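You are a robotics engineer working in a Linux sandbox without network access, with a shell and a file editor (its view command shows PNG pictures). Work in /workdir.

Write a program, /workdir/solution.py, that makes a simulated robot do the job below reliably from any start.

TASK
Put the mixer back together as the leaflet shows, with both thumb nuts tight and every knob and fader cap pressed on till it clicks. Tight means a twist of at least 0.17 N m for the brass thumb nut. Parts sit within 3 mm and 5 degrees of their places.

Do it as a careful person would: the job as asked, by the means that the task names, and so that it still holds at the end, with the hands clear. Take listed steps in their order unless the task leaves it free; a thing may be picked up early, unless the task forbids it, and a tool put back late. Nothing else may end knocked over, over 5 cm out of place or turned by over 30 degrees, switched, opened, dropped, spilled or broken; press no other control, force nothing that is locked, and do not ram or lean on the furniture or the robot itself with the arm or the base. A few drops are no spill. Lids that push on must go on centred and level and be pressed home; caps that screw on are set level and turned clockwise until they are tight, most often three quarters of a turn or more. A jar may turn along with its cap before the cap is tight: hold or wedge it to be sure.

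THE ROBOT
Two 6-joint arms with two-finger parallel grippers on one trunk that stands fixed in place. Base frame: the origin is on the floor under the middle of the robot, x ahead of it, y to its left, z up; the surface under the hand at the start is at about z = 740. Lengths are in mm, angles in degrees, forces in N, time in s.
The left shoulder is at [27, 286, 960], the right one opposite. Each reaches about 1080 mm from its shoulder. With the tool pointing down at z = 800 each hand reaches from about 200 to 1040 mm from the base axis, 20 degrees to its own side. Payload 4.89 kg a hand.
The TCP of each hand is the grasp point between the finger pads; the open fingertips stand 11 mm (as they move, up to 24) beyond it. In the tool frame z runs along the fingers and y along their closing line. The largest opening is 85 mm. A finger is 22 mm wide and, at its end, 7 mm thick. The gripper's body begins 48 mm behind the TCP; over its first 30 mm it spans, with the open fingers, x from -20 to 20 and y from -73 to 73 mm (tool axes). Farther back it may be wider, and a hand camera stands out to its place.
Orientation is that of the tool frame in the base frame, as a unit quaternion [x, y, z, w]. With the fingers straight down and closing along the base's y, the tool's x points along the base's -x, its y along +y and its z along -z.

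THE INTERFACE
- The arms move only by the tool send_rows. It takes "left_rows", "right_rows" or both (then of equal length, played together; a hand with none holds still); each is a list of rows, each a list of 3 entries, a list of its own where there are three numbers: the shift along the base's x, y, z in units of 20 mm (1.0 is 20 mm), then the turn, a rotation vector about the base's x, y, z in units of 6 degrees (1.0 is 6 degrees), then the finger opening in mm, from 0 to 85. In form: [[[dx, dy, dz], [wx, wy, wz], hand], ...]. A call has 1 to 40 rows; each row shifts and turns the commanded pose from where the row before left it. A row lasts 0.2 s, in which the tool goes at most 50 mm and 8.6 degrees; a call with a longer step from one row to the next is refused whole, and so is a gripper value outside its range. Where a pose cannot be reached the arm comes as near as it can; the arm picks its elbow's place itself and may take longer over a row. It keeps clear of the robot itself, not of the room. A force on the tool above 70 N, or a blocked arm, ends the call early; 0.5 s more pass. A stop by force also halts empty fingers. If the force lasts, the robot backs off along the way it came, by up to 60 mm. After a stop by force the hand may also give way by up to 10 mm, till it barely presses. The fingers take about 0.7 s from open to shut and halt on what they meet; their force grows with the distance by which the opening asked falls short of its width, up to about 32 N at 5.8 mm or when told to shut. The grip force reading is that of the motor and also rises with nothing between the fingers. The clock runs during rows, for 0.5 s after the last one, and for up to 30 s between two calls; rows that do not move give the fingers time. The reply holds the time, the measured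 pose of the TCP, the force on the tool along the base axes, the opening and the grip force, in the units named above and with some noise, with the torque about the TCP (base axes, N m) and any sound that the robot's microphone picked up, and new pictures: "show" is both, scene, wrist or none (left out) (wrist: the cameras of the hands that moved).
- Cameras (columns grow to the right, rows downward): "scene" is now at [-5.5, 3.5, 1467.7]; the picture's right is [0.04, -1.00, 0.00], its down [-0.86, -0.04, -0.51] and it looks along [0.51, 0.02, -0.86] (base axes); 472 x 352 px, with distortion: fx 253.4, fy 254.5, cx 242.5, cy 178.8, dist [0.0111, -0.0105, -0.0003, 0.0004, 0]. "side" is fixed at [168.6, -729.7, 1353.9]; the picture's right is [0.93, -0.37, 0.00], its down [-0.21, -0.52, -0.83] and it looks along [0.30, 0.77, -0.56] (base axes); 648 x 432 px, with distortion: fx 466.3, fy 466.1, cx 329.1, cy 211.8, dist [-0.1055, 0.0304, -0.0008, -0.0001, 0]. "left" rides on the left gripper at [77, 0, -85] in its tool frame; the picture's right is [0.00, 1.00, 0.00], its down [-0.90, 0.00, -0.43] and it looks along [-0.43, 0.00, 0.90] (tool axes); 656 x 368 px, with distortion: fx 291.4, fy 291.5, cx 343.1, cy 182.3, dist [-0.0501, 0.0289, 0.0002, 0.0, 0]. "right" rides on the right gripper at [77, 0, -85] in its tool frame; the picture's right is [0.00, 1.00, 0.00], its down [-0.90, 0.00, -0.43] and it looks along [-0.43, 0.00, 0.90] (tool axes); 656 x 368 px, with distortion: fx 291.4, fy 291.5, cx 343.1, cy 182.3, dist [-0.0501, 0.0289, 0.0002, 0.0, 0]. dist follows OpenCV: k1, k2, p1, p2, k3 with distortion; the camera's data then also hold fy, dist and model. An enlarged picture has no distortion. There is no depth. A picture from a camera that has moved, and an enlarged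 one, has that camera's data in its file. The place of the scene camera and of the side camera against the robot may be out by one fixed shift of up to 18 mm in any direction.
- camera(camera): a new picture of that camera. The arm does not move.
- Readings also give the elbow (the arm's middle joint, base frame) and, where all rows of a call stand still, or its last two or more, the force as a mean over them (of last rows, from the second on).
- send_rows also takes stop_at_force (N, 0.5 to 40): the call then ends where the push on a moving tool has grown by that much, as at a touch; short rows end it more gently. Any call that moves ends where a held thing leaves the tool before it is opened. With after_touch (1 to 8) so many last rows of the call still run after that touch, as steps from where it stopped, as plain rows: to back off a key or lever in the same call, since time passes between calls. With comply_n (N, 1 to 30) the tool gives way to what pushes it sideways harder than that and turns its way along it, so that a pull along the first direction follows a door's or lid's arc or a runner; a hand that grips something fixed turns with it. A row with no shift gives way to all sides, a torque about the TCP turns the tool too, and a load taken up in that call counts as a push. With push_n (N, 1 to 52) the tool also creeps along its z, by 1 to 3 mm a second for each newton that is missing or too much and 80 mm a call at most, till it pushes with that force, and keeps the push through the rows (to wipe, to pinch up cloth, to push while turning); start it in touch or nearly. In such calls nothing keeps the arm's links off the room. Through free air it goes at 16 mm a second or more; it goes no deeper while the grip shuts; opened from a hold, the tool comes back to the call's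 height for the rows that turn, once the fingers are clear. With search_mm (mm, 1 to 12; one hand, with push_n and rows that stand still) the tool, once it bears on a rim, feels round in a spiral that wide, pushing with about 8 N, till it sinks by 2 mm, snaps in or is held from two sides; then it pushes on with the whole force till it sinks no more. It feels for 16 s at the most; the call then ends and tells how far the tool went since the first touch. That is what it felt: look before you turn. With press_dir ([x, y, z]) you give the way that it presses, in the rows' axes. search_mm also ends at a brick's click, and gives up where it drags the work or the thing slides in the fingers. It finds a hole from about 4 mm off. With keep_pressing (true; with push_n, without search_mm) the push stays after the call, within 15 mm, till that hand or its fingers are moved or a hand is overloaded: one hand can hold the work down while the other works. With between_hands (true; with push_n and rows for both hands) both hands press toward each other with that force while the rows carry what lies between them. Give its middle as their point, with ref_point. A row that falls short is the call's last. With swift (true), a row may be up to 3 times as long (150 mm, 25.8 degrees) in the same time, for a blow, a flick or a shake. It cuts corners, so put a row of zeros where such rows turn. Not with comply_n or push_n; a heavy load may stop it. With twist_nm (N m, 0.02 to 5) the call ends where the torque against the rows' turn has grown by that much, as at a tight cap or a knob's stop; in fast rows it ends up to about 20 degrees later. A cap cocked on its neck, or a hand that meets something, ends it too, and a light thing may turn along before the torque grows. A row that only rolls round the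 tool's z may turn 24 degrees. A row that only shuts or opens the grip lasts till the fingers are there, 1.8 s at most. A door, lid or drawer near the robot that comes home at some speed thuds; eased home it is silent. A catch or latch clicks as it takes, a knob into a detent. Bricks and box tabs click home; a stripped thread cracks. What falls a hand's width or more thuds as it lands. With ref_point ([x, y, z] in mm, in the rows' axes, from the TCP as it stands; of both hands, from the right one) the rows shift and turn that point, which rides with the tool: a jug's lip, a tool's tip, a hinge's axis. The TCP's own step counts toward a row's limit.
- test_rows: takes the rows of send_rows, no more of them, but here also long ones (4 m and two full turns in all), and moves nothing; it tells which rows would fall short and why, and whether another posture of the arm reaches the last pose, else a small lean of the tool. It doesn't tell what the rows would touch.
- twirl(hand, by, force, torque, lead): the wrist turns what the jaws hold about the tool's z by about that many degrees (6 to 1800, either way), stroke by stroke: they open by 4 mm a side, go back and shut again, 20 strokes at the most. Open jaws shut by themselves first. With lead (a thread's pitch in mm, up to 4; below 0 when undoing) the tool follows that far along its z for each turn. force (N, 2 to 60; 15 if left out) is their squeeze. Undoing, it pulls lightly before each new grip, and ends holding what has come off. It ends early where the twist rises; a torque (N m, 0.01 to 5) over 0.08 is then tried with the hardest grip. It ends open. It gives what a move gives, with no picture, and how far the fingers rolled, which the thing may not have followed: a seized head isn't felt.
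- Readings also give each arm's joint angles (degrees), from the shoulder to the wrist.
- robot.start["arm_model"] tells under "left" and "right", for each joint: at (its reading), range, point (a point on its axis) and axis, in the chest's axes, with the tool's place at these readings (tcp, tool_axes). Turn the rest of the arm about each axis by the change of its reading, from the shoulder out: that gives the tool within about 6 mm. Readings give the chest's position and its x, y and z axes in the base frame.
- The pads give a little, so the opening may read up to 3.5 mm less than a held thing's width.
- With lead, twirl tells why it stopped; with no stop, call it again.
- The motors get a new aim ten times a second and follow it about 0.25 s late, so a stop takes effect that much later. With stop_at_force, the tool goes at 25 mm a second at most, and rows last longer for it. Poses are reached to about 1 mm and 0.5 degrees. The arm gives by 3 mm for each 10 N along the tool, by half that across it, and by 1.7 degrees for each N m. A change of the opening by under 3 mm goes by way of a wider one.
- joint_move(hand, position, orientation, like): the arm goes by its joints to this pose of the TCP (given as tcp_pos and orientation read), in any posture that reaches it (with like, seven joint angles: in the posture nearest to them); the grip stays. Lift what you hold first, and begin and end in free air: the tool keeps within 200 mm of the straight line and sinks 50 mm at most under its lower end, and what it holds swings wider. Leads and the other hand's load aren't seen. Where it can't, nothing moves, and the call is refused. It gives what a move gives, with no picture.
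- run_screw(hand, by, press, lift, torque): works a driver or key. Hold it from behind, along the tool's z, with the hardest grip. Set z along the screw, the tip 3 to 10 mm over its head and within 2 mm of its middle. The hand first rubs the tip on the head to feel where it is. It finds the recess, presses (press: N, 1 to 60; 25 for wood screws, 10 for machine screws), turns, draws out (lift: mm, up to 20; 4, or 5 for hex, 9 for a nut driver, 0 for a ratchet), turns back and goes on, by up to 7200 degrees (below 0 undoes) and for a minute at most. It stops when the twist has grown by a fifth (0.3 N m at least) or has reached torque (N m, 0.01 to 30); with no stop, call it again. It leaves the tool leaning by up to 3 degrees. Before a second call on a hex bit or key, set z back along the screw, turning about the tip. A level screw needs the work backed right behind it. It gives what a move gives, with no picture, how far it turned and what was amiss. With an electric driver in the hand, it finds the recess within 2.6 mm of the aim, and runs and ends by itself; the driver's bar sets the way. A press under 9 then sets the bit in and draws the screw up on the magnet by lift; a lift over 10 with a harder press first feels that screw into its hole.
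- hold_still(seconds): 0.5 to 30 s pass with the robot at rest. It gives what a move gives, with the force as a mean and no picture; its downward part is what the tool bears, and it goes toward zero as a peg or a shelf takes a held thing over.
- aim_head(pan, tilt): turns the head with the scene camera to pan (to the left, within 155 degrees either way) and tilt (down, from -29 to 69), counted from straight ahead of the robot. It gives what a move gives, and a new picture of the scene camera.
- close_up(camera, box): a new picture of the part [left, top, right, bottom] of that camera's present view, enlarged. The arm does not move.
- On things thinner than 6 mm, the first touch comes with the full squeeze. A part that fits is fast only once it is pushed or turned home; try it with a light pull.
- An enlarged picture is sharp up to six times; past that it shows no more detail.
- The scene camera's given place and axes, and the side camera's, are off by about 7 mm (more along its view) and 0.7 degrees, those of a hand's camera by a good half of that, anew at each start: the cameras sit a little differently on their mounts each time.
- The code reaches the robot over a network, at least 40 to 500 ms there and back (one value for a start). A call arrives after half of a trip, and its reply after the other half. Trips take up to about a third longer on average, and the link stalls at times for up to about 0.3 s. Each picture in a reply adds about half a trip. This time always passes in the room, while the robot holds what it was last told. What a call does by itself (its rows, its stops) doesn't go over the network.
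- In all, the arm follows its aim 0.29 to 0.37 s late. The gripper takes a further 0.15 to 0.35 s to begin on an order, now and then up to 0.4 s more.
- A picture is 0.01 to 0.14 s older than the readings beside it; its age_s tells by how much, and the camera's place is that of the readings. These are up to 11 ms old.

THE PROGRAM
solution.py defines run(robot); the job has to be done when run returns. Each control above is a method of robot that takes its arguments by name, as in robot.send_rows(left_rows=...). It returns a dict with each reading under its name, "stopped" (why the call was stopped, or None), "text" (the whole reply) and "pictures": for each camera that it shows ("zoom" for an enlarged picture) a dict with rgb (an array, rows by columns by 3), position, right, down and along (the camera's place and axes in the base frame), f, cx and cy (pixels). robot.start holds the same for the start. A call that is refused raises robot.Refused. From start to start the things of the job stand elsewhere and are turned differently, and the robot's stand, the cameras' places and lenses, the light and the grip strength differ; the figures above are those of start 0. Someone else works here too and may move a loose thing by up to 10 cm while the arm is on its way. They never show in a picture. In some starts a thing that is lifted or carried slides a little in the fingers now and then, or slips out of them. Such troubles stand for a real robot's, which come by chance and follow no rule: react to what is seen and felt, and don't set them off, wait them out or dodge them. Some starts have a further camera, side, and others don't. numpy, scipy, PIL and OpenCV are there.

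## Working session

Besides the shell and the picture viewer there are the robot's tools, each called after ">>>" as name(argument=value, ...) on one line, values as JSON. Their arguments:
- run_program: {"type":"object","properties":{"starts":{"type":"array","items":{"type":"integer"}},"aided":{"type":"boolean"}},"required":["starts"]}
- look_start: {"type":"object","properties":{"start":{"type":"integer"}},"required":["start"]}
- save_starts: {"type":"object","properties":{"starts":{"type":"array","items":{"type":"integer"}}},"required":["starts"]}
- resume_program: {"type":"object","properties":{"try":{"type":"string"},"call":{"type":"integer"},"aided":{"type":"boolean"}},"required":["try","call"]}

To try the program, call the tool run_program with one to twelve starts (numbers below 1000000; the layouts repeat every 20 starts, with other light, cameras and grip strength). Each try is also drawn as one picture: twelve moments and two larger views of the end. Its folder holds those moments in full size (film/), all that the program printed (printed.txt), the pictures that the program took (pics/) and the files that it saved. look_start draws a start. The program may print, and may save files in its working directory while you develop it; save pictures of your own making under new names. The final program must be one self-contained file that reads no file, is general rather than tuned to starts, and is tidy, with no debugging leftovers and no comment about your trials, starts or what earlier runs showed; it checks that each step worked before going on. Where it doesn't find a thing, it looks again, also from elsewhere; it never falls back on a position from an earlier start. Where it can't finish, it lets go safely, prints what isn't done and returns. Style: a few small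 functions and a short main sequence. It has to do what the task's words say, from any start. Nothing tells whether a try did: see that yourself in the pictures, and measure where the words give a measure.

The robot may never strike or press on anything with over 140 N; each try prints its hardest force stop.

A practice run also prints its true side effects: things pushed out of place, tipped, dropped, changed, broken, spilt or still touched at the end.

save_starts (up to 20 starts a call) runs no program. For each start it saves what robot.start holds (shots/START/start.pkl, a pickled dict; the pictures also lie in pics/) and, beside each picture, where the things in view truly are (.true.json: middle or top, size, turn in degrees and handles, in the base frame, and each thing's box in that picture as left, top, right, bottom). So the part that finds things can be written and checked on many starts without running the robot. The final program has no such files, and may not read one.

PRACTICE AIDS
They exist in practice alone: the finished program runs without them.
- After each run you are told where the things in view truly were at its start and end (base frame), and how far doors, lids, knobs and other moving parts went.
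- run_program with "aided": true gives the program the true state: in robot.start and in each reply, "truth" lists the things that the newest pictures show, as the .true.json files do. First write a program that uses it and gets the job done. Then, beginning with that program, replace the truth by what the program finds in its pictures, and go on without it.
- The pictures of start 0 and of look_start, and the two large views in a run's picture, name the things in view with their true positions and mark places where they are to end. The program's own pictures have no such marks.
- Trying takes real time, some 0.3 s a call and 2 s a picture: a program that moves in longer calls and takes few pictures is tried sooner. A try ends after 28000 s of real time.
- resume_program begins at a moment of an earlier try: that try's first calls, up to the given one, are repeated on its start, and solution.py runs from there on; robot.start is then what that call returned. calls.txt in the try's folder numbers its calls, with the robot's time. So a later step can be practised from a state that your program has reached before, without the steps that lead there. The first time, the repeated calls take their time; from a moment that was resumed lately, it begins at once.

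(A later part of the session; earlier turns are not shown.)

```bash
cd /workdir; sed -n 760,1100p dev/main.py
```

```text
        hand = self.watcher(self.floor(self.right, xy), 240)
        floor = pose(self.floor(hand, xy))
        on_mixer = self.on_mixer(floor[:3, 3], 0)
        views = [hand.look_from(raised(floor, 8), (70, 70), 240, yaw, 15) for yaw in (-90, -30, 30, 90)]
        views = [view for view in views if view and self.on_mixer(view.nearer(floor[:3, 3], 40), 0) <= on_mixer]
        T = match_part(views, KINDS[colour], floor) if len(views) > 1 else None
        if T is not None and all(norm(Part(colour, T).ball[:2] - p.ball[:2]) > 10 for p in self.parts + self.fitted):
            self.parts.append(Part(colour, T))

    def search(self, colour, near):
        """Looks for the missing parts of a colour, first near a place, then all over, from several sides."""
        places = [near, *(self.mixer[:2, 3] + offset for offset in ((20, 20), *STRETCHES))]
        for yaw, lean in ((0, -15), (60, 5), (-60, 5)):
            tried = []
            for xy in places:
                view, table = self.scan(xy, yaw, lean) if self.missing(colour) > 0 else (None, None)
                known = [part.ball for part in self.parts + self.fitted]
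                for point in find_lumps(view, colour, raised(table, 9), known) if view else ():
                    higher = view.nearer(point, CASE_HEIGHT)
                    point = higher if self.on_mixer(higher, 0) else point
                    fresh = all(norm(point - other) > 8 for other in tried)
                    if fresh and self.missing(colour) > 0 and not self.on_card(point):
                        tried.append(point)
                        self.examine(colour, point)

    def missing(self, colour):
        return sum(seat[0] == colour for seat in SEATS) - sum(p.colour == colour for p in self.parts + self.fitted)

    def find(self, colour, near):
        """The loose parts of that colour to choose from: first those that have fallen over or onto the mixer."""
        self.search(colour, near)
        parts = sorted((p for p in self.parts if p.colour == colour), key=lambda p: abs((p.T - self.mixer)[1, 3]))
        parts = parts[:len(parts) + self.missing(colour)]
        check(parts, "no loose one is in sight")
        return [p for p in parts if not stands(p.T) or self.on_mixer(p.T[:3, 3], 0)] or parts

    def follow(self, point, shift):
        """Takes it that a push has slid and turned the mixer so that this point of it has that shift."""
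        arm = point - self.mixer[:3, 3]
        turn = np.cross(arm, shift)[2] / (arm[:2] @ arm[:2] + np.dot(CASE, CASE) / 12)
        for hand in (self.left, self.right):
            hand.mixer = pose(point + shift, np.degrees(turn)) @ pose(-point) @ hand.mixer

    def obstacles(self, part):
        """Balls (x, y, z, radius) that stand for the case, the cards and the other parts."""
        grid = product(np.linspace(-96, 96, 17), np.linspace(-130, 130, 21), (0, -25))
        case = [(x, y, z) for x, y, z in grid if abs(x) > 95 or abs(y) > 129]
        case += product((-31, -15, 0, 15, 31), (-31, -16), (8, 20))
        case += [(x, y, 8) for _, x, y in SEATS if self.on_mixer(part.T[:3, 3], 0)]
        points = np.vstack([put(self.mixer, case), *(self.cards + (0.55 * h, 0, h) for h in range(0, 261, 20))])
        return np.vstack([level(points, 0), *(p.ball for p in self.parts + self.fitted if p is not part)])


def room(T, opening, obstacles):
    """How well the gripper at T clears the obstacles: 0 with room to spare, less the tighter it is."""
    near = obstacles[norm(obstacles[:, :2] - T[:2, 3], axis=1) < 220]
    points = put(inv(T), near[:, :3])[:, None]
    middles = np.array([(0, 0, 7), (0, 0, -44), (0, 0, -150), (65, 0, -90)])
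    halves = np.array([(11, opening / 2 + 8, 17), (20, opening / 2 + 30, 34), (40, 55, 72), (42, 45, 30)])
    beyond = abs(points - middles) - halves
    gaps = norm(np.maximum(beyond, 0), axis=-1) + np.minimum(beyond.max(-1), 0) - near[:, 3:]
    return min(0.0, gaps.min(initial=np.inf) - 8)


# The tool's pose in the part's frame, the width held, and where the part goes: its seat, or else how it is to rest.
Grasp = namedtuple("Grasp", "hand part local width rest goal")


def usable(hand, T):
    """Whether the hand can go down to T with its wrist off the cards and the neighbours' things."""
    x, y, z = put(T, WRIST) - hand.mixer[:3, 3]
    clear = x < max((T - hand.mixer)[0, 3] + 5, 350) and (z > 150 or y > -500)
    return clear and hand.reaches(T) and hand.reaches(raised(T, 80))


def grasps(hand, part):
    """The ways to hold a standing part."""
    for turn, lean in product(range(0, 360, 90 if part.kind is CAP else 6), (0, -20, 20, -35, 35)):
        local = pinch((0, 0, 13 + 6 * np.sin(np.radians(abs(lean)))), turn, lean)
        width = part.kind.width if turn % 180 else part.kind.length
        yield Grasp(hand, part, local, width, resting(part.kind, part.T), None)


def tipping_yaws(kind, T):
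    """The yaws of a tool whose fingers point the way that a fallen part's foot should go."""
    if T[2, 2] > -0.9:
        return [np.degrees(np.arctan2(T[1, 2], T[0, 2]))]
    return wrap(angles(T)[0] + np.arange(0, 360, 90 if kind is CAP else 15))


def tippings(hand, part):
    """The ways to tip a fallen part toward standing by up to a quarter turn, leaning in from the right."""
    now, middle = resting(part.kind, part.T), (0, 0, part.kind.height / 2)
    angle = min(90, np.degrees(np.arccos(np.clip(now[2, 2], -1, 1))))
    for yaw in tipping_yaws(part.kind, now):
        after = resting(part.kind, tool((0, 0, 0), yaw, 30) @ inv(tool((0, 0, 0), yaw, 30 - angle)) @ now)
        heights = [1.5 + 11 * abs(np.sin(np.radians(lean))) for lean in (30 - angle, 30)]
        across = (inv(now) @ pose(yaw=yaw))[:3, 1]
        tip = np.linalg.solve([now[2, :3], after[2, :3], across],
                              [heights[0] - now[2, 3], heights[1] - after[2, 3], across @ middle])
        local = inv(now) @ tool(put(now, tip), yaw, 30 - angle) @ pose((0, 0, -FINGERTIP))
        if abs(yaw + 90) < 31:
            yield Grasp(hand, part, local, np.ptp(hull(part.kind, inv(local))[:, 1]), after, None)


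def liftings(hand, part):
    """The ways to lift a fallen part from above, as it lies."""
    now = resting(part.kind, part.T)
    for yaw, turn in product(tipping_yaws(part.kind, now), (0, 90, 180)):
        local = inv(now) @ pinch((0, 0, 11.5), yaw + turn)
        yield Grasp(hand, part, local, np.ptp(hull(part.kind, inv(local))[:, 1]), now, None)


def rated(bench, ways, part):
    """Each usable grasp of those ways, with the room that it has and its merit."""
    obstacles = bench.obstacles(part)
    for hand in (bench.right, bench.left):
        for grasp in ways(hand, part):
            T = part.T @ grasp.local
            if usable(hand, T):
                space = room(T, grasp.width + 12, obstacles)
                yield grasp, space, space + T[1, 1] - 20 * (1 + T[2, 2]) - 3 * (hand is bench.left)


def seatings(bench, part, seat):
    """Each grasp that can take a standing part straight to its seat, with its merit."""
    obstacles = bench.obstacles(part)
    for grasp, space, merit in rated(bench, grasps, part):
        goal = grasp.hand.mixer @ seat
        turns = {NUT: [angles(inv(goal) @ DOWN @ inv(grasp.local))[0]], KNOB: [0], CAP: [0, 180]}[part.kind]
        for turn in turns if space > -8 and grasp.local[2, 2] < -0.99 else ():
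            end = goal @ pose(yaw=turn) @ grasp.local
            if grasp.hand.reaches(raised(end, 35)):
                bonus = end[1, 1] + 0.3 * room(end, grasp.width + 6, obstacles) + 2 * (grasp.width == part.kind.width)
                yield grasp._replace(goal=goal @ pose(yaw=turn)), merit + bonus


def stagings(bench, part, seat):
    """Each grasp that can move a part to a better spot, with its merit."""
    return [(grasp, merit) for grasp, _, merit in rated(bench, grasps if stands(part.T) else liftings, part)]


def advances(bench, part, seat):
    """Each grasp that seats a standing part or tips a fallen one, with its merit."""
    if stands(part.T):
        return seatings(bench, part, seat)
    on_table = not bench.on_mixer(part.T[:3, 3], 0)
    return [(grasp, merit) for grasp, space, merit in rated(bench, tippings, part) if on_table and space > -7]


def plan(bench, parts, seat, failures):
    """The best next grasp for one of the parts; failures vary it."""
    chance = np.random.default_rng(failures)
    for ways in (advances, stagings):
        options = [option for part in parts for option in ways(bench, part, seat)]
        if options:
            return max(options, key=lambda option: option[1] + failures * chance.random())[0]
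    raise Stuck("no hand reaches it")


def free_spot(bench, grasp, seat):
    """A roomy place on the table for the held part, from which it can be taken to its seat, or tipped."""
    hand, obstacles, best = grasp.hand, bench.obstacles(grasp.part), (None, -np.inf)
    fitters = [h for h in (bench.right, bench.left) if h.reaches(tool(put(h.mixer @ seat, (0, 0, 60))))]
    held_at = angles(grasp.rest @ grasp.local @ DOWN)[0]
    for spot, yaw in product(bench.spots, (held_at, -90, 0, 90)):
        T = pose((*spot, hand.table), yaw - held_at) @ grasp.rest
        space = min(60, (norm(obstacles[:, :2] - spot, axis=1) - obstacles[:, 3]).min())
        score = space - 0.02 * norm(spot - grasp.part.T[:2, 3]) - (yaw != held_at)
        if score > best[1] and usable(hand, T @ grasp.local) and not bench.on_mixer(T[:3, 3], 30):
            score += 5 * room(T @ grasp.local, grasp.width + 12, obstacles)
            score -= 99 * (not any(h.reaches(tool((*spot, hand.table + TRAVEL))) for h in fitters))
            if not stands(T):
                tips = [T @ way.local for way in tippings(hand, Part(grasp.part.colour, T))]
                score += 5 * max([room(P, 36, obstacles) for P in tips if usable(bench.right, P)] + [-12])
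            best = max(best, (T, score), key=itemgetter(1))
    check(best[0] is not None, "there is no room to put it down")
    return best[0]


def take(bench, grasp):
    """Looks at the part once more and picks it up."""
    hand, part = bench.use(grasp.hand), grasp.part
    bench.parts.remove(part)
    hand.opening = grasp.width + 12
    hand.travel(part.T @ grasp.local)
    if stands(part.T):
        part.T = hand.inspect(part.colour, pose(bench.floor(hand, part.T[:2, 3]), angles(part.T)[0]), 7.0)
    around = part.T @ grasp.local
    for goal in (raised(around, 25), around):
        check(not hand.move(goal, step=5, stop_at_force=8)["stopped"], "the fingers met something on their way down")
    hand.grip(0)
    check(abs(hand.width - grasp.width) < 3, "the fingers did not close on it")
    hand.held = inv(hand.T) @ part.T
    hand.held[1, 3] -= put(hand.held, (0, 0, part.kind.height / 2))[1]


def put_aside(bench, grasp, seat):
    """Sets the held part down on a free spot."""
    hand, part = grasp.hand, grasp.part
    T = free_spot(bench, grasp, seat)
    above = raised(T, 15) @ inv(hand.held)
    hand.travel(above, step=20)
    hand.move(above, step=20)
    hand.let_go(grasp.width + 12, grasp.rest[2, 3])
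    if stands(part.T):
        bench.parts.append(Part(part.colour, T))
    else:
        bench.examine(part.colour, Part(part.colour, T).ball)


def set_on_stud(hand, goal):
    """Lowers the held nut till the thread takes it."""
    home = goal @ inv(hand.held)
    hand.move(home, step=2, stop_at_force=4)
    if hand.T[2, 3] > home[2, 3] + 9:
        hand.send(STAY_SHUT, push_n=8, search_mm=4)
    check(hand.T[2, 3] < home[2, 3] + 9, "the nut does not find its stud")


def tighten(hand, goal):
    """Turns the nut down its thread till it is tight."""
    height, turned, hand.held = (goal @ inv(hand.held))[2, 3] + 2.5, 0.0, None
    for _ in range(6):
        reply = hand.read(hand.robot.twirl(hand=hand.side, by=1800, force=15, torque=TIGHT, lead=1.0))
        hand.opening, turned = hand.width, turned + reply["fingers rolled"]
        if "torque asked for" in str(reply["stopped"]):
            return check(turned > 0.6 * THREAD, "the nut jams on its thread")
        hand.move(raised(hand.T, height - hand.T[2, 3]), step=3, stop_at_force=5)
    raise Stuck("the nut does not get tight")


def press_on(hand, goal):
    """Presses the held knob or cap onto its shaft or lever till it clicks."""
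    home = goal @ inv(hand.held)
    heard = str(hand.move(raised(home, -1), step=2, stop_at_force=10).get("heard"))
    if "snap" not in heard and hand.T[2, 3] > home[2, 3] + 5:
        heard += str(hand.send(STAY_SHUT, push_n=15, search_mm=4).get("heard"))
    if "snap" not in heard and hand.T[2, 3] < home[2, 3] + 5:
        heard += str(hand.move(raised(hand.T, -10), step=2, stop_at_force=25).get("heard"))
    check("snap" in heard, "it does not click on")


def mount(grasp, slack):
    """Brings the held part over its seat and, unless it has slid by more than the slack, sets it on."""
    hand, goal = grasp.hand, grasp.goal
    hand.travel(goal @ inv(hand.held), step=20)
    expected = hand.T @ hand.held
    T = hand.inspect(grasp.part.colour, expected)
    check(norm((T - expected)[:3, 3]) < slack, "it has slid in the fingers")
    hand.held = inv(hand.T) @ T
    hand.settle(raised(goal, 16) @ inv(hand.held))
    (set_on_stud if grasp.part.kind is NUT else press_on)(hand, goal)


def confirm(bench, grasp):
    """Checks that the part sits in its place, and turns a knob that points askew."""
    hand, part, goal = grasp.hand, grasp.part, grasp.goal
    for _ in range(4):
        hand.travel(goal @ grasp.local)
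        T = hand.inspect(part.colour, goal, 7.0)
        askew = angles(inv(goal) @ T)[0]
        if abs(askew) < 2.5 or part.kind is not KNOB:
            break
        hand.settle(raised(T @ grasp.local, 20))
        hand.move(raised(T @ grasp.local, 2), step=5, stop_at_force=8)
        hand.grip(0)
        hand.move(hand.T @ pose(yaw=angles(inv(goal) @ hand.inspect(part.colour, T))[0]))
        hand.grip(grasp.width + 7)
    if part.kind is not CAP and norm((T - goal)[:3, 3]) > 2:
        bench.follow(goal[:3, 3], (T - goal)[:3, 3])
    check(abs(askew) < 5, "it points askew")


def fetch(bench, colour, seat):
    """Sets a part of that colour on its seat; after a mishap it puts the part down, or looks for it, and goes on."""
    failures, near = 0, bench.mixer[:2, 3]
    for _ in range(16):
        grasp = plan(bench, bench.find(colour, near), seat, failures)
        try:
            take(bench, grasp)
            if grasp.goal is not None:
                mount(grasp, 2.5 + failures)
                return grasp
        except Stuck as trouble:
            print("The %s %s: %s" % (colour, grasp.part.kind.name, trouble))
            failures += 1
        with suppress(Stuck):
            if grasp.hand.held is not None:
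                put_aside(bench, grasp, seat)
        near = grasp.hand.T[:2, 3]
        grasp.hand.let_go(max(grasp.hand.opening, grasp.width + 12))
    raise Stuck("it does not go on")


def fit_part(bench, colour, seat):
    grasp = fetch(bench, colour, seat)
    bench.fitted.append(Part(colour, grasp.goal))
    if grasp.part.kind is NUT:
        tighten(grasp.hand, grasp.goal)
    grasp.hand.grip(grasp.width + 7)
    confirm(bench, grasp)


# ---------------------------------------------------------------- the job

def assemble(bench, undone):
    left, right = bench.left, bench.right
    left.park()
    right.park()
    measure_mixer(left, spot_mixer(left.robot))
    pull_closer(left)
    measure_mixer(bench.use(right), left.mixer)
    fit_plate(bench)
    del undone["faceplate"]
    bench.survey()
    for colour, x, y in SEATS:
        try:
            fit_part(bench, colour, pose((x, y, 0)))
            del undone[x, y]
        except Stuck as trouble:
            print("Gave up on the %s: %s" % (undone[x, y], trouble))


def run(robot):
    bench, undone = Bench(robot), {"faceplate": "faceplate"}
    undone.update({(x, y): "%s %s at (%g, %g)" % (colour, KINDS[colour].name, x, y) for colour, x, y in SEATS})
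    try:
        assemble(bench, undone)
    except (Stuck, robot.Refused) as trouble:
        print("Stopped:", trouble)
    for hand in (bench.left, bench.right):
        with suppress(Stuck, robot.Refused):
            hand.let_go(min(hand.width + 8, 85))
            hand.park()
    print("Not done: " + "; ".join(undone.values()) if undone else "The mixer is together.")
```

```bash
cd /workdir; cat dev/build.sh; cat dev/wrap.py; cat dev/inject.py; cat dev/res.py; cat dev/ed.py; cat dev/t11.py; cat dev/lib.py
```

```text
cd /workdir; cat dev/main.py dev/wrap.py $@ > solution.py; python3 -m py_compile solution.py


# ======== development logging (not part of the final program) ========
import pickle as _pk, sys as _sys, traceback as _tb, builtins as _b
np.set_printoptions(suppress=True, linewidth=200, precision=1)
_LOG, _SHOTS, _ST = open('log.txt', 'w'), [], {'t': 0, 'n': 0}
def log(*a):
    _b.print('%4d %6.1f' % (_ST['n'], _ST['t']), *a, file=_LOG, flush=True)
def sh(T):
    if T is None: return 'None'
    if isinstance(T, np.ndarray) and T.shape == (4, 4): return str(T[:3, 3]) + str(angles(T if T[2, 2] > 0 else T @ DOWN))
    if isinstance(T, Grasp): return 'Grasp %s %s at %s tool %s w%.0f goal %s' % (T.hand.side, T.part.colour, sh(T.part.T), angles(T.part.T @ T.local @ DOWN), T.width, sh(T.goal))
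    return str(T)
class _Robot:
    def __init__(s, r): s.r = r; s.start = r.start; s.Refused = r.Refused
    def __getattr__(s, name):
        f = getattr(s.r, name)
        def call(**k):
            rep = f(**k); _ST['n'] += 1; _ST['t'] = rep.get('time_s', _ST['t'])
            who = [x.name for x in _tb.extract_stack()[:-1] if x.name not in ('send', 'w', 'call', '<genexpr>', 'inspect')]
            opts = {a: b for a, b in k.items() if not a.endswith('_rows') and a != 'box'}
            if name == 'close_up':
                h = _sys._getframe(1).f_locals.get('self'); p = dict(rep['pictures']['zoom'])
                p['rgb'] = cv2.imencode('.jpg', p['rgb'], [1, 97, cv2.IMWRITE_JPEG_SAMPLING_FACTOR, cv2.IMWRITE_JPEG_SAMPLING_FACTOR_444])[1]
                _SHOTS.append(dict(n=_ST['n'], tag='/'.join(who[-3:-1]), side=k['camera'], pic=p, T=h.T, fix=h.fix, mixer=h.mixer, w=h.width, now=_ST.get('now')))
            elif name in ('send_rows', 'twirl'):
                side = k.get('hand') or ('left' if 'left_rows' in k else 'right')
                if opts or rep['stopped'] or rep.get('heard'):
                    extra = {a: b for a, b in rep.items() if a not in ('text', 'pictures', 'truth', 'stopped', 'time_s') and not a.startswith(('left', 'right', 'chest', 'head', 'stopped'))}
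                    log('   ', who[-2:], opts, rep[side + '_tcp_pos'], 'F', rep[side + '_wrist_force'], 'w', rep[side + '_gripper_width'], (rep['stopped'] or '')[:130], extra or '')
            return rep
        return call
def _trace(name, after=None):
    f = globals()[name]
    def w(*a, **k):
        r = f(*a, **k); log(name, sh(r), after(r, *a) if after else ''); return r
    globals()[name] = w
def _m(r, view, colour, T, *a):
    _SHOTS[-1].update(colour=colour, guess=T, found=r)
    return colour + ('' if r is None else ' off %s' % sh(inv(T) @ r))
for _n in ('spot_mixer', 'find_plate', 'see_plate', 'fit_plate', 'plan', 'free_spot', 'tighten', 'press_on', 'confirm'):
    _trace(_n)
_trace('measure', _m)
_trace('match_part')
_trace('take', lambda r, b, g: 'w %.1f held %s' % (g.hand.width, sh(g.hand.held)))
def print(*a):
    log('PRINT', *a); _b.print('#%d' % _ST['n'], ' '.join(map(str, a))[:110])
_trace('measure_mixer', lambda r, h, m: '%s %s fix %s' % (h.side, sh(h.mixer), str(h.fix[:3, 3]) + str(angles(h.fix))))
_trace('fit_part', lambda r, b, c, s: '=========== %s %s' % (c, s[:2, 3]))
_scan = Bench.scan
def _scan2(s, *a, **k):
    r = _scan(s, *a, **k); log('scan', a, len(s.parts), ' '.join('%s%d' % (c[:2], sum(p.colour == c for p in s.parts)) for c in KINDS), len(s.cards)); _ST['bench'] = s; return r
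Bench.scan = _scan2
_ex = Bench.examine
def _ex2(s, c, xy):
    n = len(_SHOTS); log('examine', c, xy); _ex(s, c, xy)
    for x in _SHOTS[n:]: x.update(colour=c, note=_ST['n'], at=s.floor(s.right, xy) + (0, 0, 8))
Bench.examine = _ex2
_run = run
def run(robot):
    try:
        (globals().get('experiment') or _run)(_Robot(robot))
    except Exception:
        log(_tb.format_exc()); print(_tb.format_exc()[-600:])
    finally:
        _pk.dump(_SHOTS, open('shots.pkl', 'wb'))
# practice only: lets parts go in mid-carry to exercise the recovery
_send = Hand.send
_rng = None
def _send2(s, rows, **k):
    global _rng
    _rng = _rng or np.random.default_rng(int(abs(s.T[0, 3] * 10)))
    who = [x.name for x in _tb.extract_stack()]
    if 'mount' in who and 'travel' in who and s.held is not None and len(rows) > 6 and _ST.get('drops', 0) < 5 and _rng.random() < (0.25 if _ST.get('drops', 0) < 3 or _ST.get('done', 0) > 13 else 0.05):
        _ST['drops'] = _ST.get('drops', 0) + 1
        n = _rng.integers(5, len(rows)); w = s.width + 14
        _send(s, rows[:n - 1] + [[r[0], r[1], w] for r in rows[n - 1:n + 2]])
        log('INJECT', sh(s.T)); return _send(s, STAY_SHUT)
    return _send(s, rows, **k)
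Hand.send = _send2
_cf = confirm
def confirm(*a):
    _ST['done'] = _ST.get('done', 0) + 1; return _cf(*a)
# usage: res.py RUN CALL body.py -> builds solution.py with a restore(robot) that gives a Bench as of that call
import sys,pickle,subprocess
S=pickle.load(open('runs/%s/shots.pkl'%sys.argv[1],'rb')); n=int(sys.argv[2]); st={}
for s in S:
    if s['n']<=n+3 and s['mixer'] is not None: st[s['side']]=(s['fix'].tolist(),s['mixer'].tolist())
open('dev/_x.py','w').write('''
_STATE=%r
def restore(robot, grips={}):
    robot.start=dict(robot.start); robot.start['pictures']={s:robot.camera(camera=s)['pictures'][s] for s in ('left','right')}
    robot.start['arm_model']={s:{'point':[[60,y,0]]} for s,y in (('left',420),('right',-420))}
    b=Bench(robot)
    for s,(fix,m) in _STATE.items():
        h=getattr(b,s); h.fix=np.array(fix); h.mixer=np.array(m); h.opening=grips.get(s,h.width)
    return b
'''%st+open(sys.argv[3]).read())
subprocess.run('sh dev/build.sh dev/_x.py',shell=True)
import re
def edit(pairs, path='dev/main.py'):
    s=open(path).read()
    for a,b in pairs:
        assert s.count(a)==1,(s.count(a),a)
        s=s.replace(a,b)
    open(path,'w').write(s)
def redefine(name, text, path='dev/main.py'):
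    """replace a top-level def or a method (by indentation of text)"""
    s=open(path).read(); text=text.strip('\n')+'\n'; ind=re.match(' *',text).group()
    m=re.search(r'^%s(def|class) %s\b.*\n((%s .*|)\n)*'%(ind,name,ind),s,re.M); assert m,name
    tail=len(m.group())-len(m.group().rstrip('\n'))-1
    s=s[:m.start()]+(text+'\n'*tail if text.strip() else '')+s[m.end():]
    open(path,'w').write(s)
exec(open('/workdir/dev/lib.py').read())
ims=[]
for a in sys.argv[2:]:
    d,ns=a.split(':'); S={s['n']:s for s in load(glob.glob('runs/'+d)[0])}
    for n in ns.split(','):
        n=min(S,key=lambda k:abs(k-int(n))); s=S[n]
        im=tile(s,0.68,s['tag'].split('/')[-1],marks=[(s.get('guess'),(0,255,0)),(s.get('found'),(0,0,255))] if s.get('colour') else [])
        ims.append(im[:330])
sheet(ims,int(sys.argv[1]))
import sys,time,pickle,json,glob
exec(open('/workdir/dev/main.py').read())
np.set_printoptions(suppress=True,linewidth=170,precision=2)
def load(d):
    S=pickle.load(open(d+'/shots.pkl','rb'))
    for s in S:
        s['pic']['rgb']=cv2.imdecode(s['pic']['rgb'],1); s['view']=View(s['pic'],s['fix']); s['run']=d.split('start')[-1]
    return S
def tile(s,sc=0.5,text='',crop=None,marks=()):
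    im=s['pic']['rgb'][...,::-1].copy()
    for T,col in marks:
        if T is None: continue
        h=KINDS[s['colour']].height; a,b=s['view'].pixel(put(T,[(0,0,h),(0,6,h)])).astype(int)
        cv2.circle(im,tuple(a),4,col,1); cv2.line(im,tuple(a),tuple(b),col,1)
    if crop: im=im[:,328-crop//2:328+crop//2]
    im=cv2.resize(im,None,fx=sc,fy=sc,interpolation=cv2.INTER_AREA)
    cv2.putText(im,'%s #%d %s'%(s['run'],s['n'],text),(3,13),0,0.45,(0,255,255),1); return im
def sheet(ims,cols,out='/workdir/pics/a.png'):
    H=max(i.shape[0] for i in ims); W=max(i.shape[1] for i in ims)
    M=np.zeros((H*((len(ims)+cols-1)//cols),W*cols,3),np.uint8)
    for k,i in enumerate(ims): M[k//cols*H:k//cols*H+i.shape[0],k%cols*W:k%cols*W+i.shape[1]]=i
    cv2.imwrite(out,M)
```

```bash
cd /workdir; cp dev/main.py dev/main_017.py; cp dev/main.py solution.py; for s in 40 42 47 52 53 54 37 49 43; do echo "== $s $(wc -l < runs/017_start$s/log.txt)"; grep -n -E "INJECT" runs/017_start$s/log.txt | cut -c1-110; grep PRINT runs/017_start$s/log.txt | cut -c18-100 | sort | uniq -c | sort -rn | head -6; done
```

```text
== 40 676
56: 111  540.7 INJECT [480.4 -56.7 846.7][-0.1 -0.  -0.1]
111: 193  688.7 INJECT [441.4 -54.9 847.1][29.2 -0.3  0.2]
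483:1129 2279.2 INJECT [363.3 -34.5 847. ][75.2  0.   0.3]
     46  The red knob: the fingers met something on their way down
      3  The white fader cap: it is not where it should be
      2  The red knob: it is not where it should be
      2  The red knob: it has slipped out of the fingers
      1  The red knob: it has slid in the fingers
      1  The orange fader cap: it has slipped out of the fingers
== 42 583
95: 172  641.7 INJECT [375.  -57.8 847. ][-17.8  -0.1   0.1]
185: 300  861.8 INJECT [418.1  32.8 847.7][-15.3  -0.1  -0.1]
536:1227 2372.6 INJECT [334.1  30.5 846.6][ 2.6  0.  -0.1]
     47  The green knob: the fingers met something on their way down
      1  The red knob: the fingers did not close on it
      1  The red knob: it has slipped out of the fingers
      1  The orange fader cap: it has slipped out of the fingers
      1  The green knob: it has slipped out of the fingers
      1  Not done: green knob at (-19, 10.5); green knob at (19, 10.5); green knob at (57, 
== 47 441
39:  94  376.9 INJECT [532.4  37.1 847.5][-14.8   0.1  -0.5]
89: 173  689.0 INJECT [518.3 116.9 847.2][-47.1  -0.1  -0.2]
143: 250  844.8 INJECT [515.8 140.1 846. ][-17.7  -0.5  -0.2]
364: 771 1884.8 INJECT [346.  194.  847.2][48.5  0.2 -0.2]
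393: 819 1992.7 INJECT [392.9 140.6 845.3][-2.7 -0.2 -0.3]
     17  The blue knob: the fingers met something on their way down
      2  The blue knob: the fingers did not close on it
      1  The white fader cap: it has slipped out of the fingers
      1  The red knob: it has slipped out of the fingers
      1  The orange fader cap: it has slipped out of the fingers
      1  The brass thumb nut: it has slipped out of the fingers
== 52 726
126: 201  797.6 INJECT [328.5 -11.8 847.1][-29.4  -0.3  -0.1]
158: 256  919.7 INJECT [468.6 116.5 848. ][-2.9 -0.1 -0.1]
685:1544 3524.4 INJECT [361.7 -33.4 847.2][-46.9  -0.2  -0.2]
     63  The green knob: the fingers met something on their way down
      1  The orange fader cap: it has slipped out of the fingers
      1  The green knob: it has slipped out of the fingers
      1  The faceplate: it has slipped out of the fingers
      1  The blue knob: it has slipped out of the fingers
      1  Not done: green knob at (-57, 10.5); green knob at (-19, 10.5); green knob at (19,
== 53 2763
22:  73  165.0 INJECT [514.5  -5.8 846.3][-0.1  0.2 -0.2]
108: 182  687.8 INJECT [451.8  74.3 846.4][ 1.3  0.3 -0.2]
2638:9434 15954.9 INJECT [521.6 -90.  846.4][17.6  0.3 -0.2]
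     37  The blue knob: the fingers met something on their way down
     25 T The blue knob: the fingers met something on their way down
      2 T The green knob: it has slipped out of the fingers
      2  The blue knob: it has slipped out of the fingers
      1 T Not done: blue knob at (-57, 43.5); blue knob at (-19, 43.5); blue knob at (19, 4
      1 T Gave up on the blue knob at (57, 43.5): it does not go on
== 54 768
128: 288  921.6 INJECT [605.1  80.3 845.6][-1.5 -0.  -0.5]
704:1642 3295.6 INJECT [477.9 117.4 846.6][ 0.8  0.1 -0.1]
738:1695 3388.1 INJECT [471.5  10.6 845.5][16.7  0.1  0.4]
     63  The blue knob: the fingers met something on their way down
      2  The faceplate: the faceplate rests on the shafts
      1  The white fader cap: it has slipped out of the fingers
      1  The red knob: the fingers did not close on it
      1  The orange fader cap: it has slipped out of the fingers
      1  The blue knob: it has slipped out of the fingers
== 37 436
23:  74  159.4 INJECT [313.7   5.7 848.5][0.  0.1 0. ]
66: 134  589.3 INJECT [ 400.3 -110.6  847.5][11.2  0.1 -0.3]
126: 238  787.4 INJECT [ 444.1 -102.5  845.4][ 0.6  0.3 -0.1]
331: 586 1457.2 INJECT [504.9 -22.7 846.5][ 9.9  0.2 -0.4]
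     15  The orange fader cap: the fingers met something on their way down
      2  The red knob: it has slipped out of the fingers
      2  The orange fader cap: it has slipped out of the fingers
      1  The brass thumb nut: it has slipped out of the fingers
      1  The blue knob: it has slipped out of the fingers
      1  Not done: orange fader cap at (19, -59.2)
== 49 521
56: 112  587.0 INJECT [573.2 164.5 844.7][ 2.8 -0.2 -0.3]
93: 191  766.5 INJECT [514.  197.  846.2][-6.  -0.  -0.2]
132: 319 1012.0 INJECT [522.4  36.2 845.2][-9.4  0.3 -0.1]
      7  The green knob: it does not click on
      3  The red knob: it has slipped out of the fingers
      1  The green knob: it has slid in the fingers
      1  Not done: red knob at (57, 76.5)
      1  Gave up on the red knob at (57, 76.5): no loose one is in sight
== 43 860
95: 178  651.7 INJECT [794.6  35.4 847.5][12.3  0.5  0. ]
122: 248  775.0 INJECT [865.1  97.3 847.4][33.9  0.1 -0.4]
741:2218 4141.9 INJECT [764.9  64.1 847. ][-3.3 -0.1  0. ]
     45  The blue knob: the fingers did not close on it
     28  The red knob: the fingers met something on their way down
      2  The red knob: it has slipped out of the fingers
      1  The red knob: the fingers did not close on it
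      1  The green knob: it has slipped out of the fingers
      1  Not done: red knob at (19, 76.5); red knob at (57, 76.5); blue knob at (-19, 43.5)
```

>>> run_program(starts=[55])

```text
start 55: the program ran to its end; ended at 1128 s after 365 calls; force stops 0; side effects: none; picture: runs/018_start55/film.png
truly, at the start (base frame, mm): open mixer middle [476.0, -3.0, 770.0], turned -89.0 degrees; mixer faceplate middle [420.0, 235.0, 751.0], turned -97.0 degrees; brass thumb nut middle [597.0, -175.0, 747.0], turned 70.0 degrees; brass thumb nut middle [664.0, -300.0, 747.0], turned 155.0 degrees; red mixer knob middle [542.0, -340.0, 749.0], turned 1.0 degrees; red mixer knob middle [383.0, -299.0, 749.0], turned -127.0 degrees; red mixer knob middle [301.0, -82.0, 749.0], turned -79.0 degrees; red mixer knob middle [414.0, -241.0, 749.0], turned 176.0 degrees; blue mixer knob middle [620.0, -250.0, 749.0], turned 26.0 degrees; blue mixer knob middle [338.0, -262.0, 749.0], turned 158.0 degrees; blue mixer knob middle [552.0, -189.0, 749.0], turned -118.0 degrees; blue mixer knob middle [587.0, -309.0, 749.0], turned 86.0 degrees; green mixer knob middle [476.0, -173.0, 749.0], turned 69.0 degrees; green mixer knob middle [639.0, 10.0, 749.0], turned 34.0 degrees; green mixer knob middle [345.0, -167.0, 749.0], turned 85.0 degrees; green mixer knob middle [357.0, -207.0, 749.0], turned -89.0 degrees
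truly, at the end (base frame, mm): open mixer middle [476.0, -4.0, 770.0], turned -89.0 degrees; mixer faceplate middle [475.0, -3.0, 795.0], turned -89.0 degrees; brass thumb nut middle [364.0, -5.0, 794.0], turned 47.0 degrees; brass thumb nut middle [585.0, -2.0, 794.0], turned 125.0 degrees; red mixer knob middle [551.0, -60.0, 797.0], turned -90.0 degrees; red mixer knob middle [550.0, 16.0, 797.0], turned -89.0 degrees; red mixer knob middle [550.0, 54.0, 797.0], turned -90.0 degrees; red mixer knob middle [551.0, -22.0, 797.0], turned -88.0 degrees; blue mixer knob middle [518.0, -22.0, 797.0], turned -89.0 degrees; blue mixer knob middle [517.0, 16.0, 797.0], turned -88.0 degrees; blue mixer knob middle [517.0, 54.0, 797.0], turned -92.0 degrees; blue mixer knob middle [518.0, -60.0, 797.0], turned -90.0 degrees; green mixer knob middle [484.0, 16.0, 797.0], turned -88.0 degrees; green mixer knob middle [485.0, -60.0, 797.0], turned -89.0 degrees; green mixer knob middle [485.0, -22.0, 797.0], turned -89.0 degrees; green mixer knob middle [484.0, 54.0, 797.0], turned -90.0 degrees
The blue knob: the fingers did not close on it
The mixer is together.
```

```bash
cd /workdir; sed -n 111,135p runs/017_start40/log.txt | cut -c1-230; echo; sed -n 185,207p runs/017_start42/log.txt | cut -c1-230; echo; sed -n 143,165p runs/017_start47/log.txt | cut -c1-230
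```

```text
 193  688.7 INJECT [441.4 -54.9 847.1][29.2 -0.3  0.2]
 194  690.4 PRINT The red knob: it has slipped out of the fingers
 198  696.1 scan (array([441.5, -55. ]), 0, -15) 15 br0 re2 bl4 gr4 or2 wh3 284
 198  696.1 examine red [453.7 -74.5 796. ]
 210  713.9 match_part [445.9 -79.4 795.4][30. 90.  0.] 
 210  713.9 plan Grasp right red at [445.9 -79.4 795.4][30. 90.  0.] tool [30. -0.  0.] w17 goal None 
 212  721.5     ['move', '_send2'] {'stop_at_force': 8} [453.6, -75.7, 838.8] F [0.3, 0.3, -0.3] w 29.1  
 213  723.3     ['move', '_send2'] {'stop_at_force': 8} [453.6, -75.1, 823.6] F [-0.1, -0.4, 0.4] w 29.1 stopped in row 6 (right hand): the force on the tool changed by as much as was asked; the commanded pose now lies on the row'
 213  723.3 PRINT The red knob: the fingers met something on their way down
 217  727.6 scan (array([453.6, -75.1]), 0, -15) 15 br0 re2 bl4 gr4 or2 wh3 284
 217  727.6 examine red [453.7 -74.7 796. ]
 229  745.2 match_part [445.9 -79.6 795.4][30. 90.  0.] 
 229  745.2 plan Grasp right red at [445.9 -79.6 795.4][30. 90.  0.] tool [30. -0.  0.] w17 goal None 
 231  753.2     ['move', '_send2'] {'stop_at_force': 8} [453.5, -74.3, 838.1] F [-0.1, -0.4, -0.4] w 28.9  
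 232  754.9     ['move', '_send2'] {'stop_at_force': 8} [453.2, -75.7, 823.4] F [-0.2, 0.9, 0.7] w 28.9 stopped in row 5 (right hand): the force on the tool changed by as much as was asked; the commanded pose now lies on the row's
 232  754.9 PRINT The red knob: the fingers met something on their way down
 236  759.2 scan (array([453.2, -75.7]), 0, -15) 15 br0 re2 bl4 gr4 or2 wh3 284
 236  759.2 examine red [453.8 -74.4 796. ]
 248  776.9 match_part [446.  -79.7 795.4][30. 90.  0.] 
 248  776.9 plan Grasp right red at [446.  -79.7 795.4][30. 90.  0.] tool [30. -0.  0.] w17 goal None 
 250  784.9     ['move', '_send2'] {'stop_at_force': 8} [453.7, -75.5, 838.7] F [-0.4, -0.3, 0.1] w 29.1  
 251  786.6     ['move', '_send2'] {'stop_at_force': 8} [453.5, -75.7, 823.2] F [0.6, 0.4, -0.2] w 29.8 stopped in row 6 (right hand): the force on the tool changed by as much as was asked; the commanded pose now lies on the row's
 251  786.6 PRINT The red knob: the fingers met something on their way down
 255  791.0 scan (array([453.5, -75.7]), 0, -15) 15 br0 re2 bl4 gr4 or2 wh3 284
 255  791.0 examine red [453.9 -74.6 796. ]

 300  861.8 INJECT [418.1  32.8 847.7][-15.3  -0.1  -0.1]
 301  863.3 PRINT The green knob: it has slipped out of the fingers
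 305  868.7 scan (array([418.1,  32.8]), 0, -15) 6 br0 re0 bl0 gr2 or2 wh2 318
 305  868.7 examine green [406.2  22.7 795.3]
 317  885.2 match_part [413.1  28.4 794.7][-144.   90.    0.] 
 317  885.2 plan Grasp right green at [413.1  28.4 794.7][-144.   90.    0.] tool [36. -0.  0.] w17 goal None 
 319  892.7     ['move', '_send2'] {'stop_at_force': 8} [405.9, 23.0, 838.8] F [0.3, -0.1, -0.1] w 29.2  
 320  894.2     ['move', '_send2'] {'stop_at_force': 8} [406.7, 23.4, 830.7] F [0.1, -0.3, -0.5] w 29.2 stopped in row 4 (right hand): the force on the tool changed by as much as was asked; the commanded pose now lies on the row's
 320  894.2 PRINT The green knob: the fingers met something on their way down
 324  898.7 scan (array([406.7,  23.4]), 0, -15) 6 br0 re0 bl0 gr2 or2 wh2 318
 324  898.7 examine green [406.5  23.  795.3]
 336  915.2 match_part [413.4  27.9 794.7][-144.   90.    0.] 
 336  915.2 plan Grasp right green at [413.4  27.9 794.7][-144.   90.    0.] tool [36. -0.  0.] w17 goal None 
 338  922.5     ['move', '_send2'] {'stop_at_force': 8} [405.5, 23.4, 837.9] F [0.0, -0.5, -1.0] w 29.1  
 339  923.9     ['move', '_send2'] {'stop_at_force': 8} [406.1, 22.7, 830.7] F [-0.6, 0.5, 1.7] w 29.1 stopped in row 4 (right hand): the force on the tool changed by as much as was asked; the commanded pose now lies on the row's 
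 339  923.9 PRINT The green knob: the fingers met something on their way down
 343  928.4 scan (array([406.1,  22.7]), 0, -15) 6 br0 re0 bl0 gr2 or2 wh2 318
 343  928.4 examine green [406.5  23.1 795.3]
 355  944.9 match_part [413.   28.4 794.7][-144.   90.    0.] 
 355  944.9 plan Grasp right green at [413.   28.4 794.7][-144.   90.    0.] tool [36. -0.  0.] w17 goal None 
 357  951.9     ['move', '_send2'] {'stop_at_force': 8} [406.1, 23.0, 837.2] F [0.2, -1.1, -0.2] w 29.1  
 358  953.2     ['move', '_send2'] {'stop_at_force': 8} [406.1, 22.3, 830.7] F [1.2, -0.8, 1.5] w 29.1 stopped in row 4 (right hand): the force on the tool changed by as much as was asked; the commanded pose now lies on the row's 
 358  953.2 PRINT The green knob: the fingers met something on their way down

 250  844.8 INJECT [515.8 140.1 846. ][-17.7  -0.5  -0.2]
 251  846.5 PRINT The blue knob: it has slipped out of the fingers
 255  852.8 scan (array([515.9, 140. ]), 0, -15) 9 br0 re0 bl1 gr4 or2 wh2 383
 255  852.8 examine blue [524.3 113.7 795.7]
 267  873.9 match_part [520.3 122.3 795.1][-66.  90.   0.] 
 267  873.9 plan Grasp right blue at [520.3 122.3 795.1][-66.  90.   0.] tool [24. -0.  0.] w18 goal None 
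 269  882.9     ['move', '_send2'] {'stop_at_force': 8} [523.4, 115.1, 838.9] F [0.3, -0.6, -0.3] w 29.7  
 270  884.9     ['move', '_send2'] {'stop_at_force': 8} [523.5, 113.9, 824.4] F [-1.0, 0.6, 1.5] w 29.7 stopped in row 6 (right hand): the force on the tool changed by as much as was asked; the commanded pose now lies on the row's
 270  884.9 PRINT The blue knob: the fingers met something on their way down
 274  889.7 scan (array([523.5, 113.9]), 0, -15) 9 br0 re0 bl1 gr4 or2 wh2 383
 274  889.7 examine blue [524.  113.7 795.7]
 286  910.6 match_part [520.3 122.3 795.1][-66.  90.   0.] 
 286  910.6 plan Grasp right blue at [520.3 122.3 795.1][-66.  90.   0.] tool [24. -0.  0.] w18 goal None 
 288  919.6     ['move', '_send2'] {'stop_at_force': 8} [523.7, 113.2, 839.4] F [-0.7, 0.1, 0.9] w 29.1  
 289  921.6     ['move', '_send2'] {'stop_at_force': 8} [523.7, 113.3, 824.2] F [-0.7, -1.1, 1.1] w 29.4 stopped in row 6 (right hand): the force on the tool changed by as much as was asked; the commanded pose now lies on the row'
 289  921.6 PRINT The blue knob: the fingers met something on their way down
 293  926.5 scan (array([523.7, 113.3]), 0, -15) 9 br0 re0 bl1 gr4 or2 wh2 383
 293  926.5 examine blue [524.2 113.7 795.7]
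 305  947.3 match_part [520.1 122.3 795.1][-66.  90.   0.] 
 305  947.3 plan Grasp right blue at [520.1 122.3 795.1][-66.  90.   0.] tool [24. -0.  0.] w18 goal None 
 307  955.9     ['move', '_send2'] {'stop_at_force': 8} [523.5, 114.1, 838.8] F [-0.6, -0.5, -0.3] w 29.1  
 308  958.2     ['move', '_send2'] {'stop_at_force': 8} [523.8, 113.3, 817.3] F [1.3, -1.0, -0.5] w 29.5 stopped in row 6 (right hand): the force on the tool changed by as much as was asked; the commanded pose now lies on the row'
 308  958.2 PRINT The blue knob: the fingers met something on their way down
```

```bash
cd /workdir; for s in 40 42 47 52 53 54 37 43; do echo == $s; grep -E "measure_mixer" runs/017_start$s/log.txt | tail -1 | cut -c1-110; grep -B3 -m2 -E "met something" runs/017_start$s/log.txt | cut -c1-200; done; ls runs/017_start40 runs/017_start40/film
```

```text
== 40
  29   54.8 measure_mixer None right [424.6  20.2 787. ][179.4  -0.   -0. ] fix [-2.7  2.2  4.3][ 0.1  0.2 -0.
 210  713.9 plan Grasp right red at [445.9 -79.4 795.4][30. 90.  0.] tool [30. -0.  0.] w17 goal None 
 212  721.5     ['move', '_send2'] {'stop_at_force': 8} [453.6, -75.7, 838.8] F [0.3, 0.3, -0.3] w 29.1  
 213  723.3     ['move', '_send2'] {'stop_at_force': 8} [453.6, -75.1, 823.6] F [-0.1, -0.4, 0.4] w 29.1 stopped in row 6 (right hand): the force on the tool changed by as much as was asked; the comma
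 213  723.3 PRINT The red knob: the fingers met something on their way down
--
 229  745.2 plan Grasp right red at [445.9 -79.6 795.4][30. 90.  0.] tool [30. -0.  0.] w17 goal None 
 231  753.2     ['move', '_send2'] {'stop_at_force': 8} [453.5, -74.3, 838.1] F [-0.1, -0.4, -0.4] w 28.9  
 232  754.9     ['move', '_send2'] {'stop_at_force': 8} [453.2, -75.7, 823.4] F [-0.2, 0.9, 0.7] w 28.9 stopped in row 5 (right hand): the force on the tool changed by as much as was asked; the comman
 232  754.9 PRINT The red knob: the fingers met something on their way down
== 42
  29   54.0 measure_mixer None right [408.3  14.  786.3][-87.5  -0.    0. ] fix [ 1.3  1.1 -2.1][ 0.   0.2 -0.
 317  885.2 plan Grasp right green at [413.1  28.4 794.7][-144.   90.    0.] tool [36. -0.  0.] w17 goal None 
 319  892.7     ['move', '_send2'] {'stop_at_force': 8} [405.9, 23.0, 838.8] F [0.3, -0.1, -0.1] w 29.2  
 320  894.2     ['move', '_send2'] {'stop_at_force': 8} [406.7, 23.4, 830.7] F [0.1, -0.3, -0.5] w 29.2 stopped in row 4 (right hand): the force on the tool changed by as much as was asked; the comman
 320  894.2 PRINT The green knob: the fingers met something on their way down
--
 336  915.2 plan Grasp right green at [413.4  27.9 794.7][-144.   90.    0.] tool [36. -0.  0.] w17 goal None 
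 338  922.5     ['move', '_send2'] {'stop_at_force': 8} [405.5, 23.4, 837.9] F [0.0, -0.5, -1.0] w 29.1  
 339  923.9     ['move', '_send2'] {'stop_at_force': 8} [406.1, 22.7, 830.7] F [-0.6, 0.5, 1.7] w 29.1 stopped in row 4 (right hand): the force on the tool changed by as much as was asked; the command
 339  923.9 PRINT The green knob: the fingers met something on their way down
== 47
  29   61.3 measure_mixer None right [473.4 158.7 786.7][-89.9  -0.   -0. ] fix [ 4.2 -1.3  0.6][-0.2  0.1 -0.
 267  873.9 plan Grasp right blue at [520.3 122.3 795.1][-66.  90.   0.] tool [24. -0.  0.] w18 goal None 
 269  882.9     ['move', '_send2'] {'stop_at_force': 8} [523.4, 115.1, 838.9] F [0.3, -0.6, -0.3] w 29.7  
 270  884.9     ['move', '_send2'] {'stop_at_force': 8} [523.5, 113.9, 824.4] F [-1.0, 0.6, 1.5] w 29.7 stopped in row 6 (right hand): the force on the tool changed by as much as was asked; the comman
 270  884.9 PRINT The blue knob: the fingers met something on their way down
--
 286  910.6 plan Grasp right blue at [520.3 122.3 795.1][-66.  90.   0.] tool [24. -0.  0.] w18 goal None 
 288  919.6     ['move', '_send2'] {'stop_at_force': 8} [523.7, 113.2, 839.4] F [-0.7, 0.1, 0.9] w 29.1  
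 289  921.6     ['move', '_send2'] {'stop_at_force': 8} [523.7, 113.3, 824.2] F [-0.7, -1.1, 1.1] w 29.4 stopped in row 6 (right hand): the force on the tool changed by as much as was asked; the comma
 289  921.6 PRINT The blue knob: the fingers met something on their way down
== 52
  29   62.7 measure_mixer None right [424.1 167.1 786.9][-89.7   0.   -0. ] fix [-0.6 -3.4  1.7][-0.5  0.2 -0.
 275  957.9 measure [477.   96.1 786.9][-52.3   0.    0. ] green off [-0.4 -0.3  0. ][-4.3  0.   0. ]
 276  959.9     ['move', '_send2'] {'stop_at_force': 8} [477.9, 95.9, 839.9] F [0.5, 0.2, 0.7] w 29.5  
 277  961.8     ['move', '_send2'] {'stop_at_force': 8} [478.0, 96.3, 829.5] F [-1.5, -1.3, 1.5] w 29.2 stopped in row 5 (right hand): the force on the tool changed by as much as was asked; the comman
 277  961.8 PRINT The green knob: the fingers met something on their way down
--
 295  997.4 measure [476.9  96.1 786.9][-51.9   0.    0. ] green off [-0.2 -0.4  0. ][2.1 0.  0. ]
 296  999.4     ['move', '_send2'] {'stop_at_force': 8} [476.9, 96.1, 839.9] F [-0.5, -0.1, -0.2] w 28.9  
 297 1001.4     ['move', '_send2'] {'stop_at_force': 8} [476.7, 96.2, 829.4] F [-0.6, -0.7, 2.7] w 28.9 stopped in row 5 (right hand): the force on the tool changed by as much as was asked; the comman
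 297 1001.4 PRINT The green knob: the fingers met something on their way down
== 53
  29   56.5 measure_mixer None right [435.5 111.2 786.5][-91.7   0.    0. ] fix [ 3.9 -5.1  4. ][ 0.3 -0.4 -0.
 467 1161.5 plan Grasp right blue at [442.4  99.7 794.9][132.  90.   0.] tool [-48.   0.   0.] w17 goal None 
 469 1166.9     ['move', '_send2'] {'stop_at_force': 8} [437.1, 106.4, 838.1] F [0.6, 1.0, -0.9] w 29.2  
 470 1168.5     ['move', '_send2'] {'stop_at_force': 8} [437.6, 106.7, 830.4] F [-1.1, -0.8, 1.2] w 29.5 stopped in row 5 (right hand): the force on the tool changed by as much as was asked; the comma
 470 1168.5 PRINT The blue knob: the fingers met something on their way down
--
 615 1405.9 plan Grasp right blue at [442.4  99.9 794.9][132.  90.   0.] tool [-48.   0.   0.] w17 goal None 
 617 1411.7     ['move', '_send2'] {'stop_at_force': 8} [435.6, 106.3, 837.1] F [0.6, 0.7, 0.2] w 28.2  
 618 1413.1     ['move', '_send2'] {'stop_at_force': 8} [436.0, 106.6, 830.8] F [0.7, 0.0, 2.2] w 28.9 stopped in row 4 (right hand): the force on the tool changed by as much as was asked; the command
 618 1413.1 PRINT The blue knob: the fingers met something on their way down
== 54
 125  272.2 measure_mixer None left [550.2  99.2 786.8][-89.3   0.   -0. ] fix [-3.6 -1.4  3.5][-0.  -0.3 -0. 
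 307  956.0 measure [611.6  59.  786.5][-46.5   0.    0. ] blue off [-0.3  0.1  0. ][7.5 0.  0. ]
 308  957.4     ['move', '_send2'] {'stop_at_force': 8} [611.2, 59.0, 840.7] F [-0.2, -0.2, 0.7] w 29.2  
 309  959.0     ['move', '_send2'] {'stop_at_force': 8} [611.8, 59.6, 829.5] F [-1.0, -0.3, 1.8] w 29.2 stopped in row 5 (right hand): the force on the tool changed by as much as was asked; the comman
 309  959.0 PRINT The blue knob: the fingers met something on their way down
--
 327  992.0 measure [611.7  58.8 786.5][-46.4   0.    0. ] blue off [-0.3  0.3  0. ][1.6 0.  0. ]
 328  993.4     ['move', '_send2'] {'stop_at_force': 8} [611.1, 57.9, 839.7] F [0.3, -0.3, 1.0] w 29.6  
 329  995.1     ['move', '_send2'] {'stop_at_force': 8} [611.9, 58.4, 829.5] F [-0.4, -1.5, 1.4] w 29.6 stopped in row 6 (right hand): the force on the tool changed by as much as was asked; the comman
 329  995.1 PRINT The blue knob: the fingers met something on their way down
== 37
  29   54.8 measure_mixer None right [474.3  59.4 786.7][-90.3   0.    0. ] fix [ 1.8 -0.6  1.2][ 0.7  0.1 -0.
 603 1481.7 match_part [484.3 -50.3 746. ][-42.  90.   0.] 
 603 1481.7 plan Grasp right orange at [484.3 -50.3 746. ][-42.  90.   0.] tool [48. -0.  0.] w16 goal None 
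 605 1490.5     ['move', '_send2'] {'stop_at_force': 8} [489.9, -55.5, 807.1] F [0.0, 0.1, 0.6] w 27.7 stopped in row 11 (right hand): the force on the tool changed by as much as was asked; the comman
 605 1490.5 PRINT The orange fader cap: the fingers met something on their way down
--
 621 1513.1 match_part [484.4 -50.7 746. ][-42.  90.   0.] 
 621 1513.1 plan Grasp right orange at [484.4 -50.7 746. ][-42.  90.   0.] tool [-42.   0.   0.] w23 goal None 
 623 1524.0     ['move', '_send2'] {'stop_at_force': 8} [491.6, -56.5, 806.4] F [0.0, -0.9, 2.2] w 34.9 stopped in row 12 (right hand): the force on the tool changed by as much as was asked; the comma
 623 1524.0 PRINT The orange fader cap: the fingers met something on their way down
== 43
  46   83.8 measure_mixer None right [791.2 119.1 787. ][-91.9   0.   -0. ] fix [ 2.1  1.1 -1.5][-0.5  0.3 -0.
 279  821.8 plan Grasp left red at [846.8  74.2 795.4][150.  90.   0.] tool [-30.   0.  -0.] w17 goal None 
 283  838.8     ['move', '_send2'] {'stop_at_force': 8} [838.3, 77.6, 839.0] F [-0.1, -0.1, 1.0] w 28.9  
 284  840.6     ['move', '_send2'] {'stop_at_force': 8} [838.6, 77.8, 823.1] F [0.7, 0.6, 1.7] w 28.9 stopped in row 6 (left hand): the force on the tool changed by as much as was asked; the commanded
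 284  840.6 PRINT The red knob: the fingers met something on their way down
--
 314  883.9 plan Grasp left red at [847.   74.  795.4][150.  90.   0.] tool [-30.   0.  -0.] w17 goal None 
 318  900.1     ['move', '_send2'] {'stop_at_force': 8} [840.5, 77.9, 840.0] F [-0.8, 1.0, -0.5] w 28.9  
 319  902.0     ['move', '_send2'] {'stop_at_force': 8} [839.8, 78.0, 823.4] F [0.4, 1.8, 1.8] w 28.9 stopped in row 6 (left hand): the force on the tool changed by as much as was asked; the commanded
 319  902.0 PRINT The red knob: the fingers met something on their way down
runs/017_start40:
calls.txt
film
film.png
log.txt
pics
printed.txt
shots.pkl
solution.py

runs/017_start40/film:
00_0s.png
01_39s.png
02_84s.png
03_138s.png
04_424s.png
05_720s.png
06_995s.png
07_1370s.png
08_1692s.png
09_2085s.png
10_2434s.png
11_2924s.png
```

```bash
cd /workdir; python3 dev/t11.py 4 017_start40:204,207 017_start42:311,314 017_start47:261,264 017_start52:263,266 017_start54:296,299 017_start37:597,600
```

```text
(no output)
```

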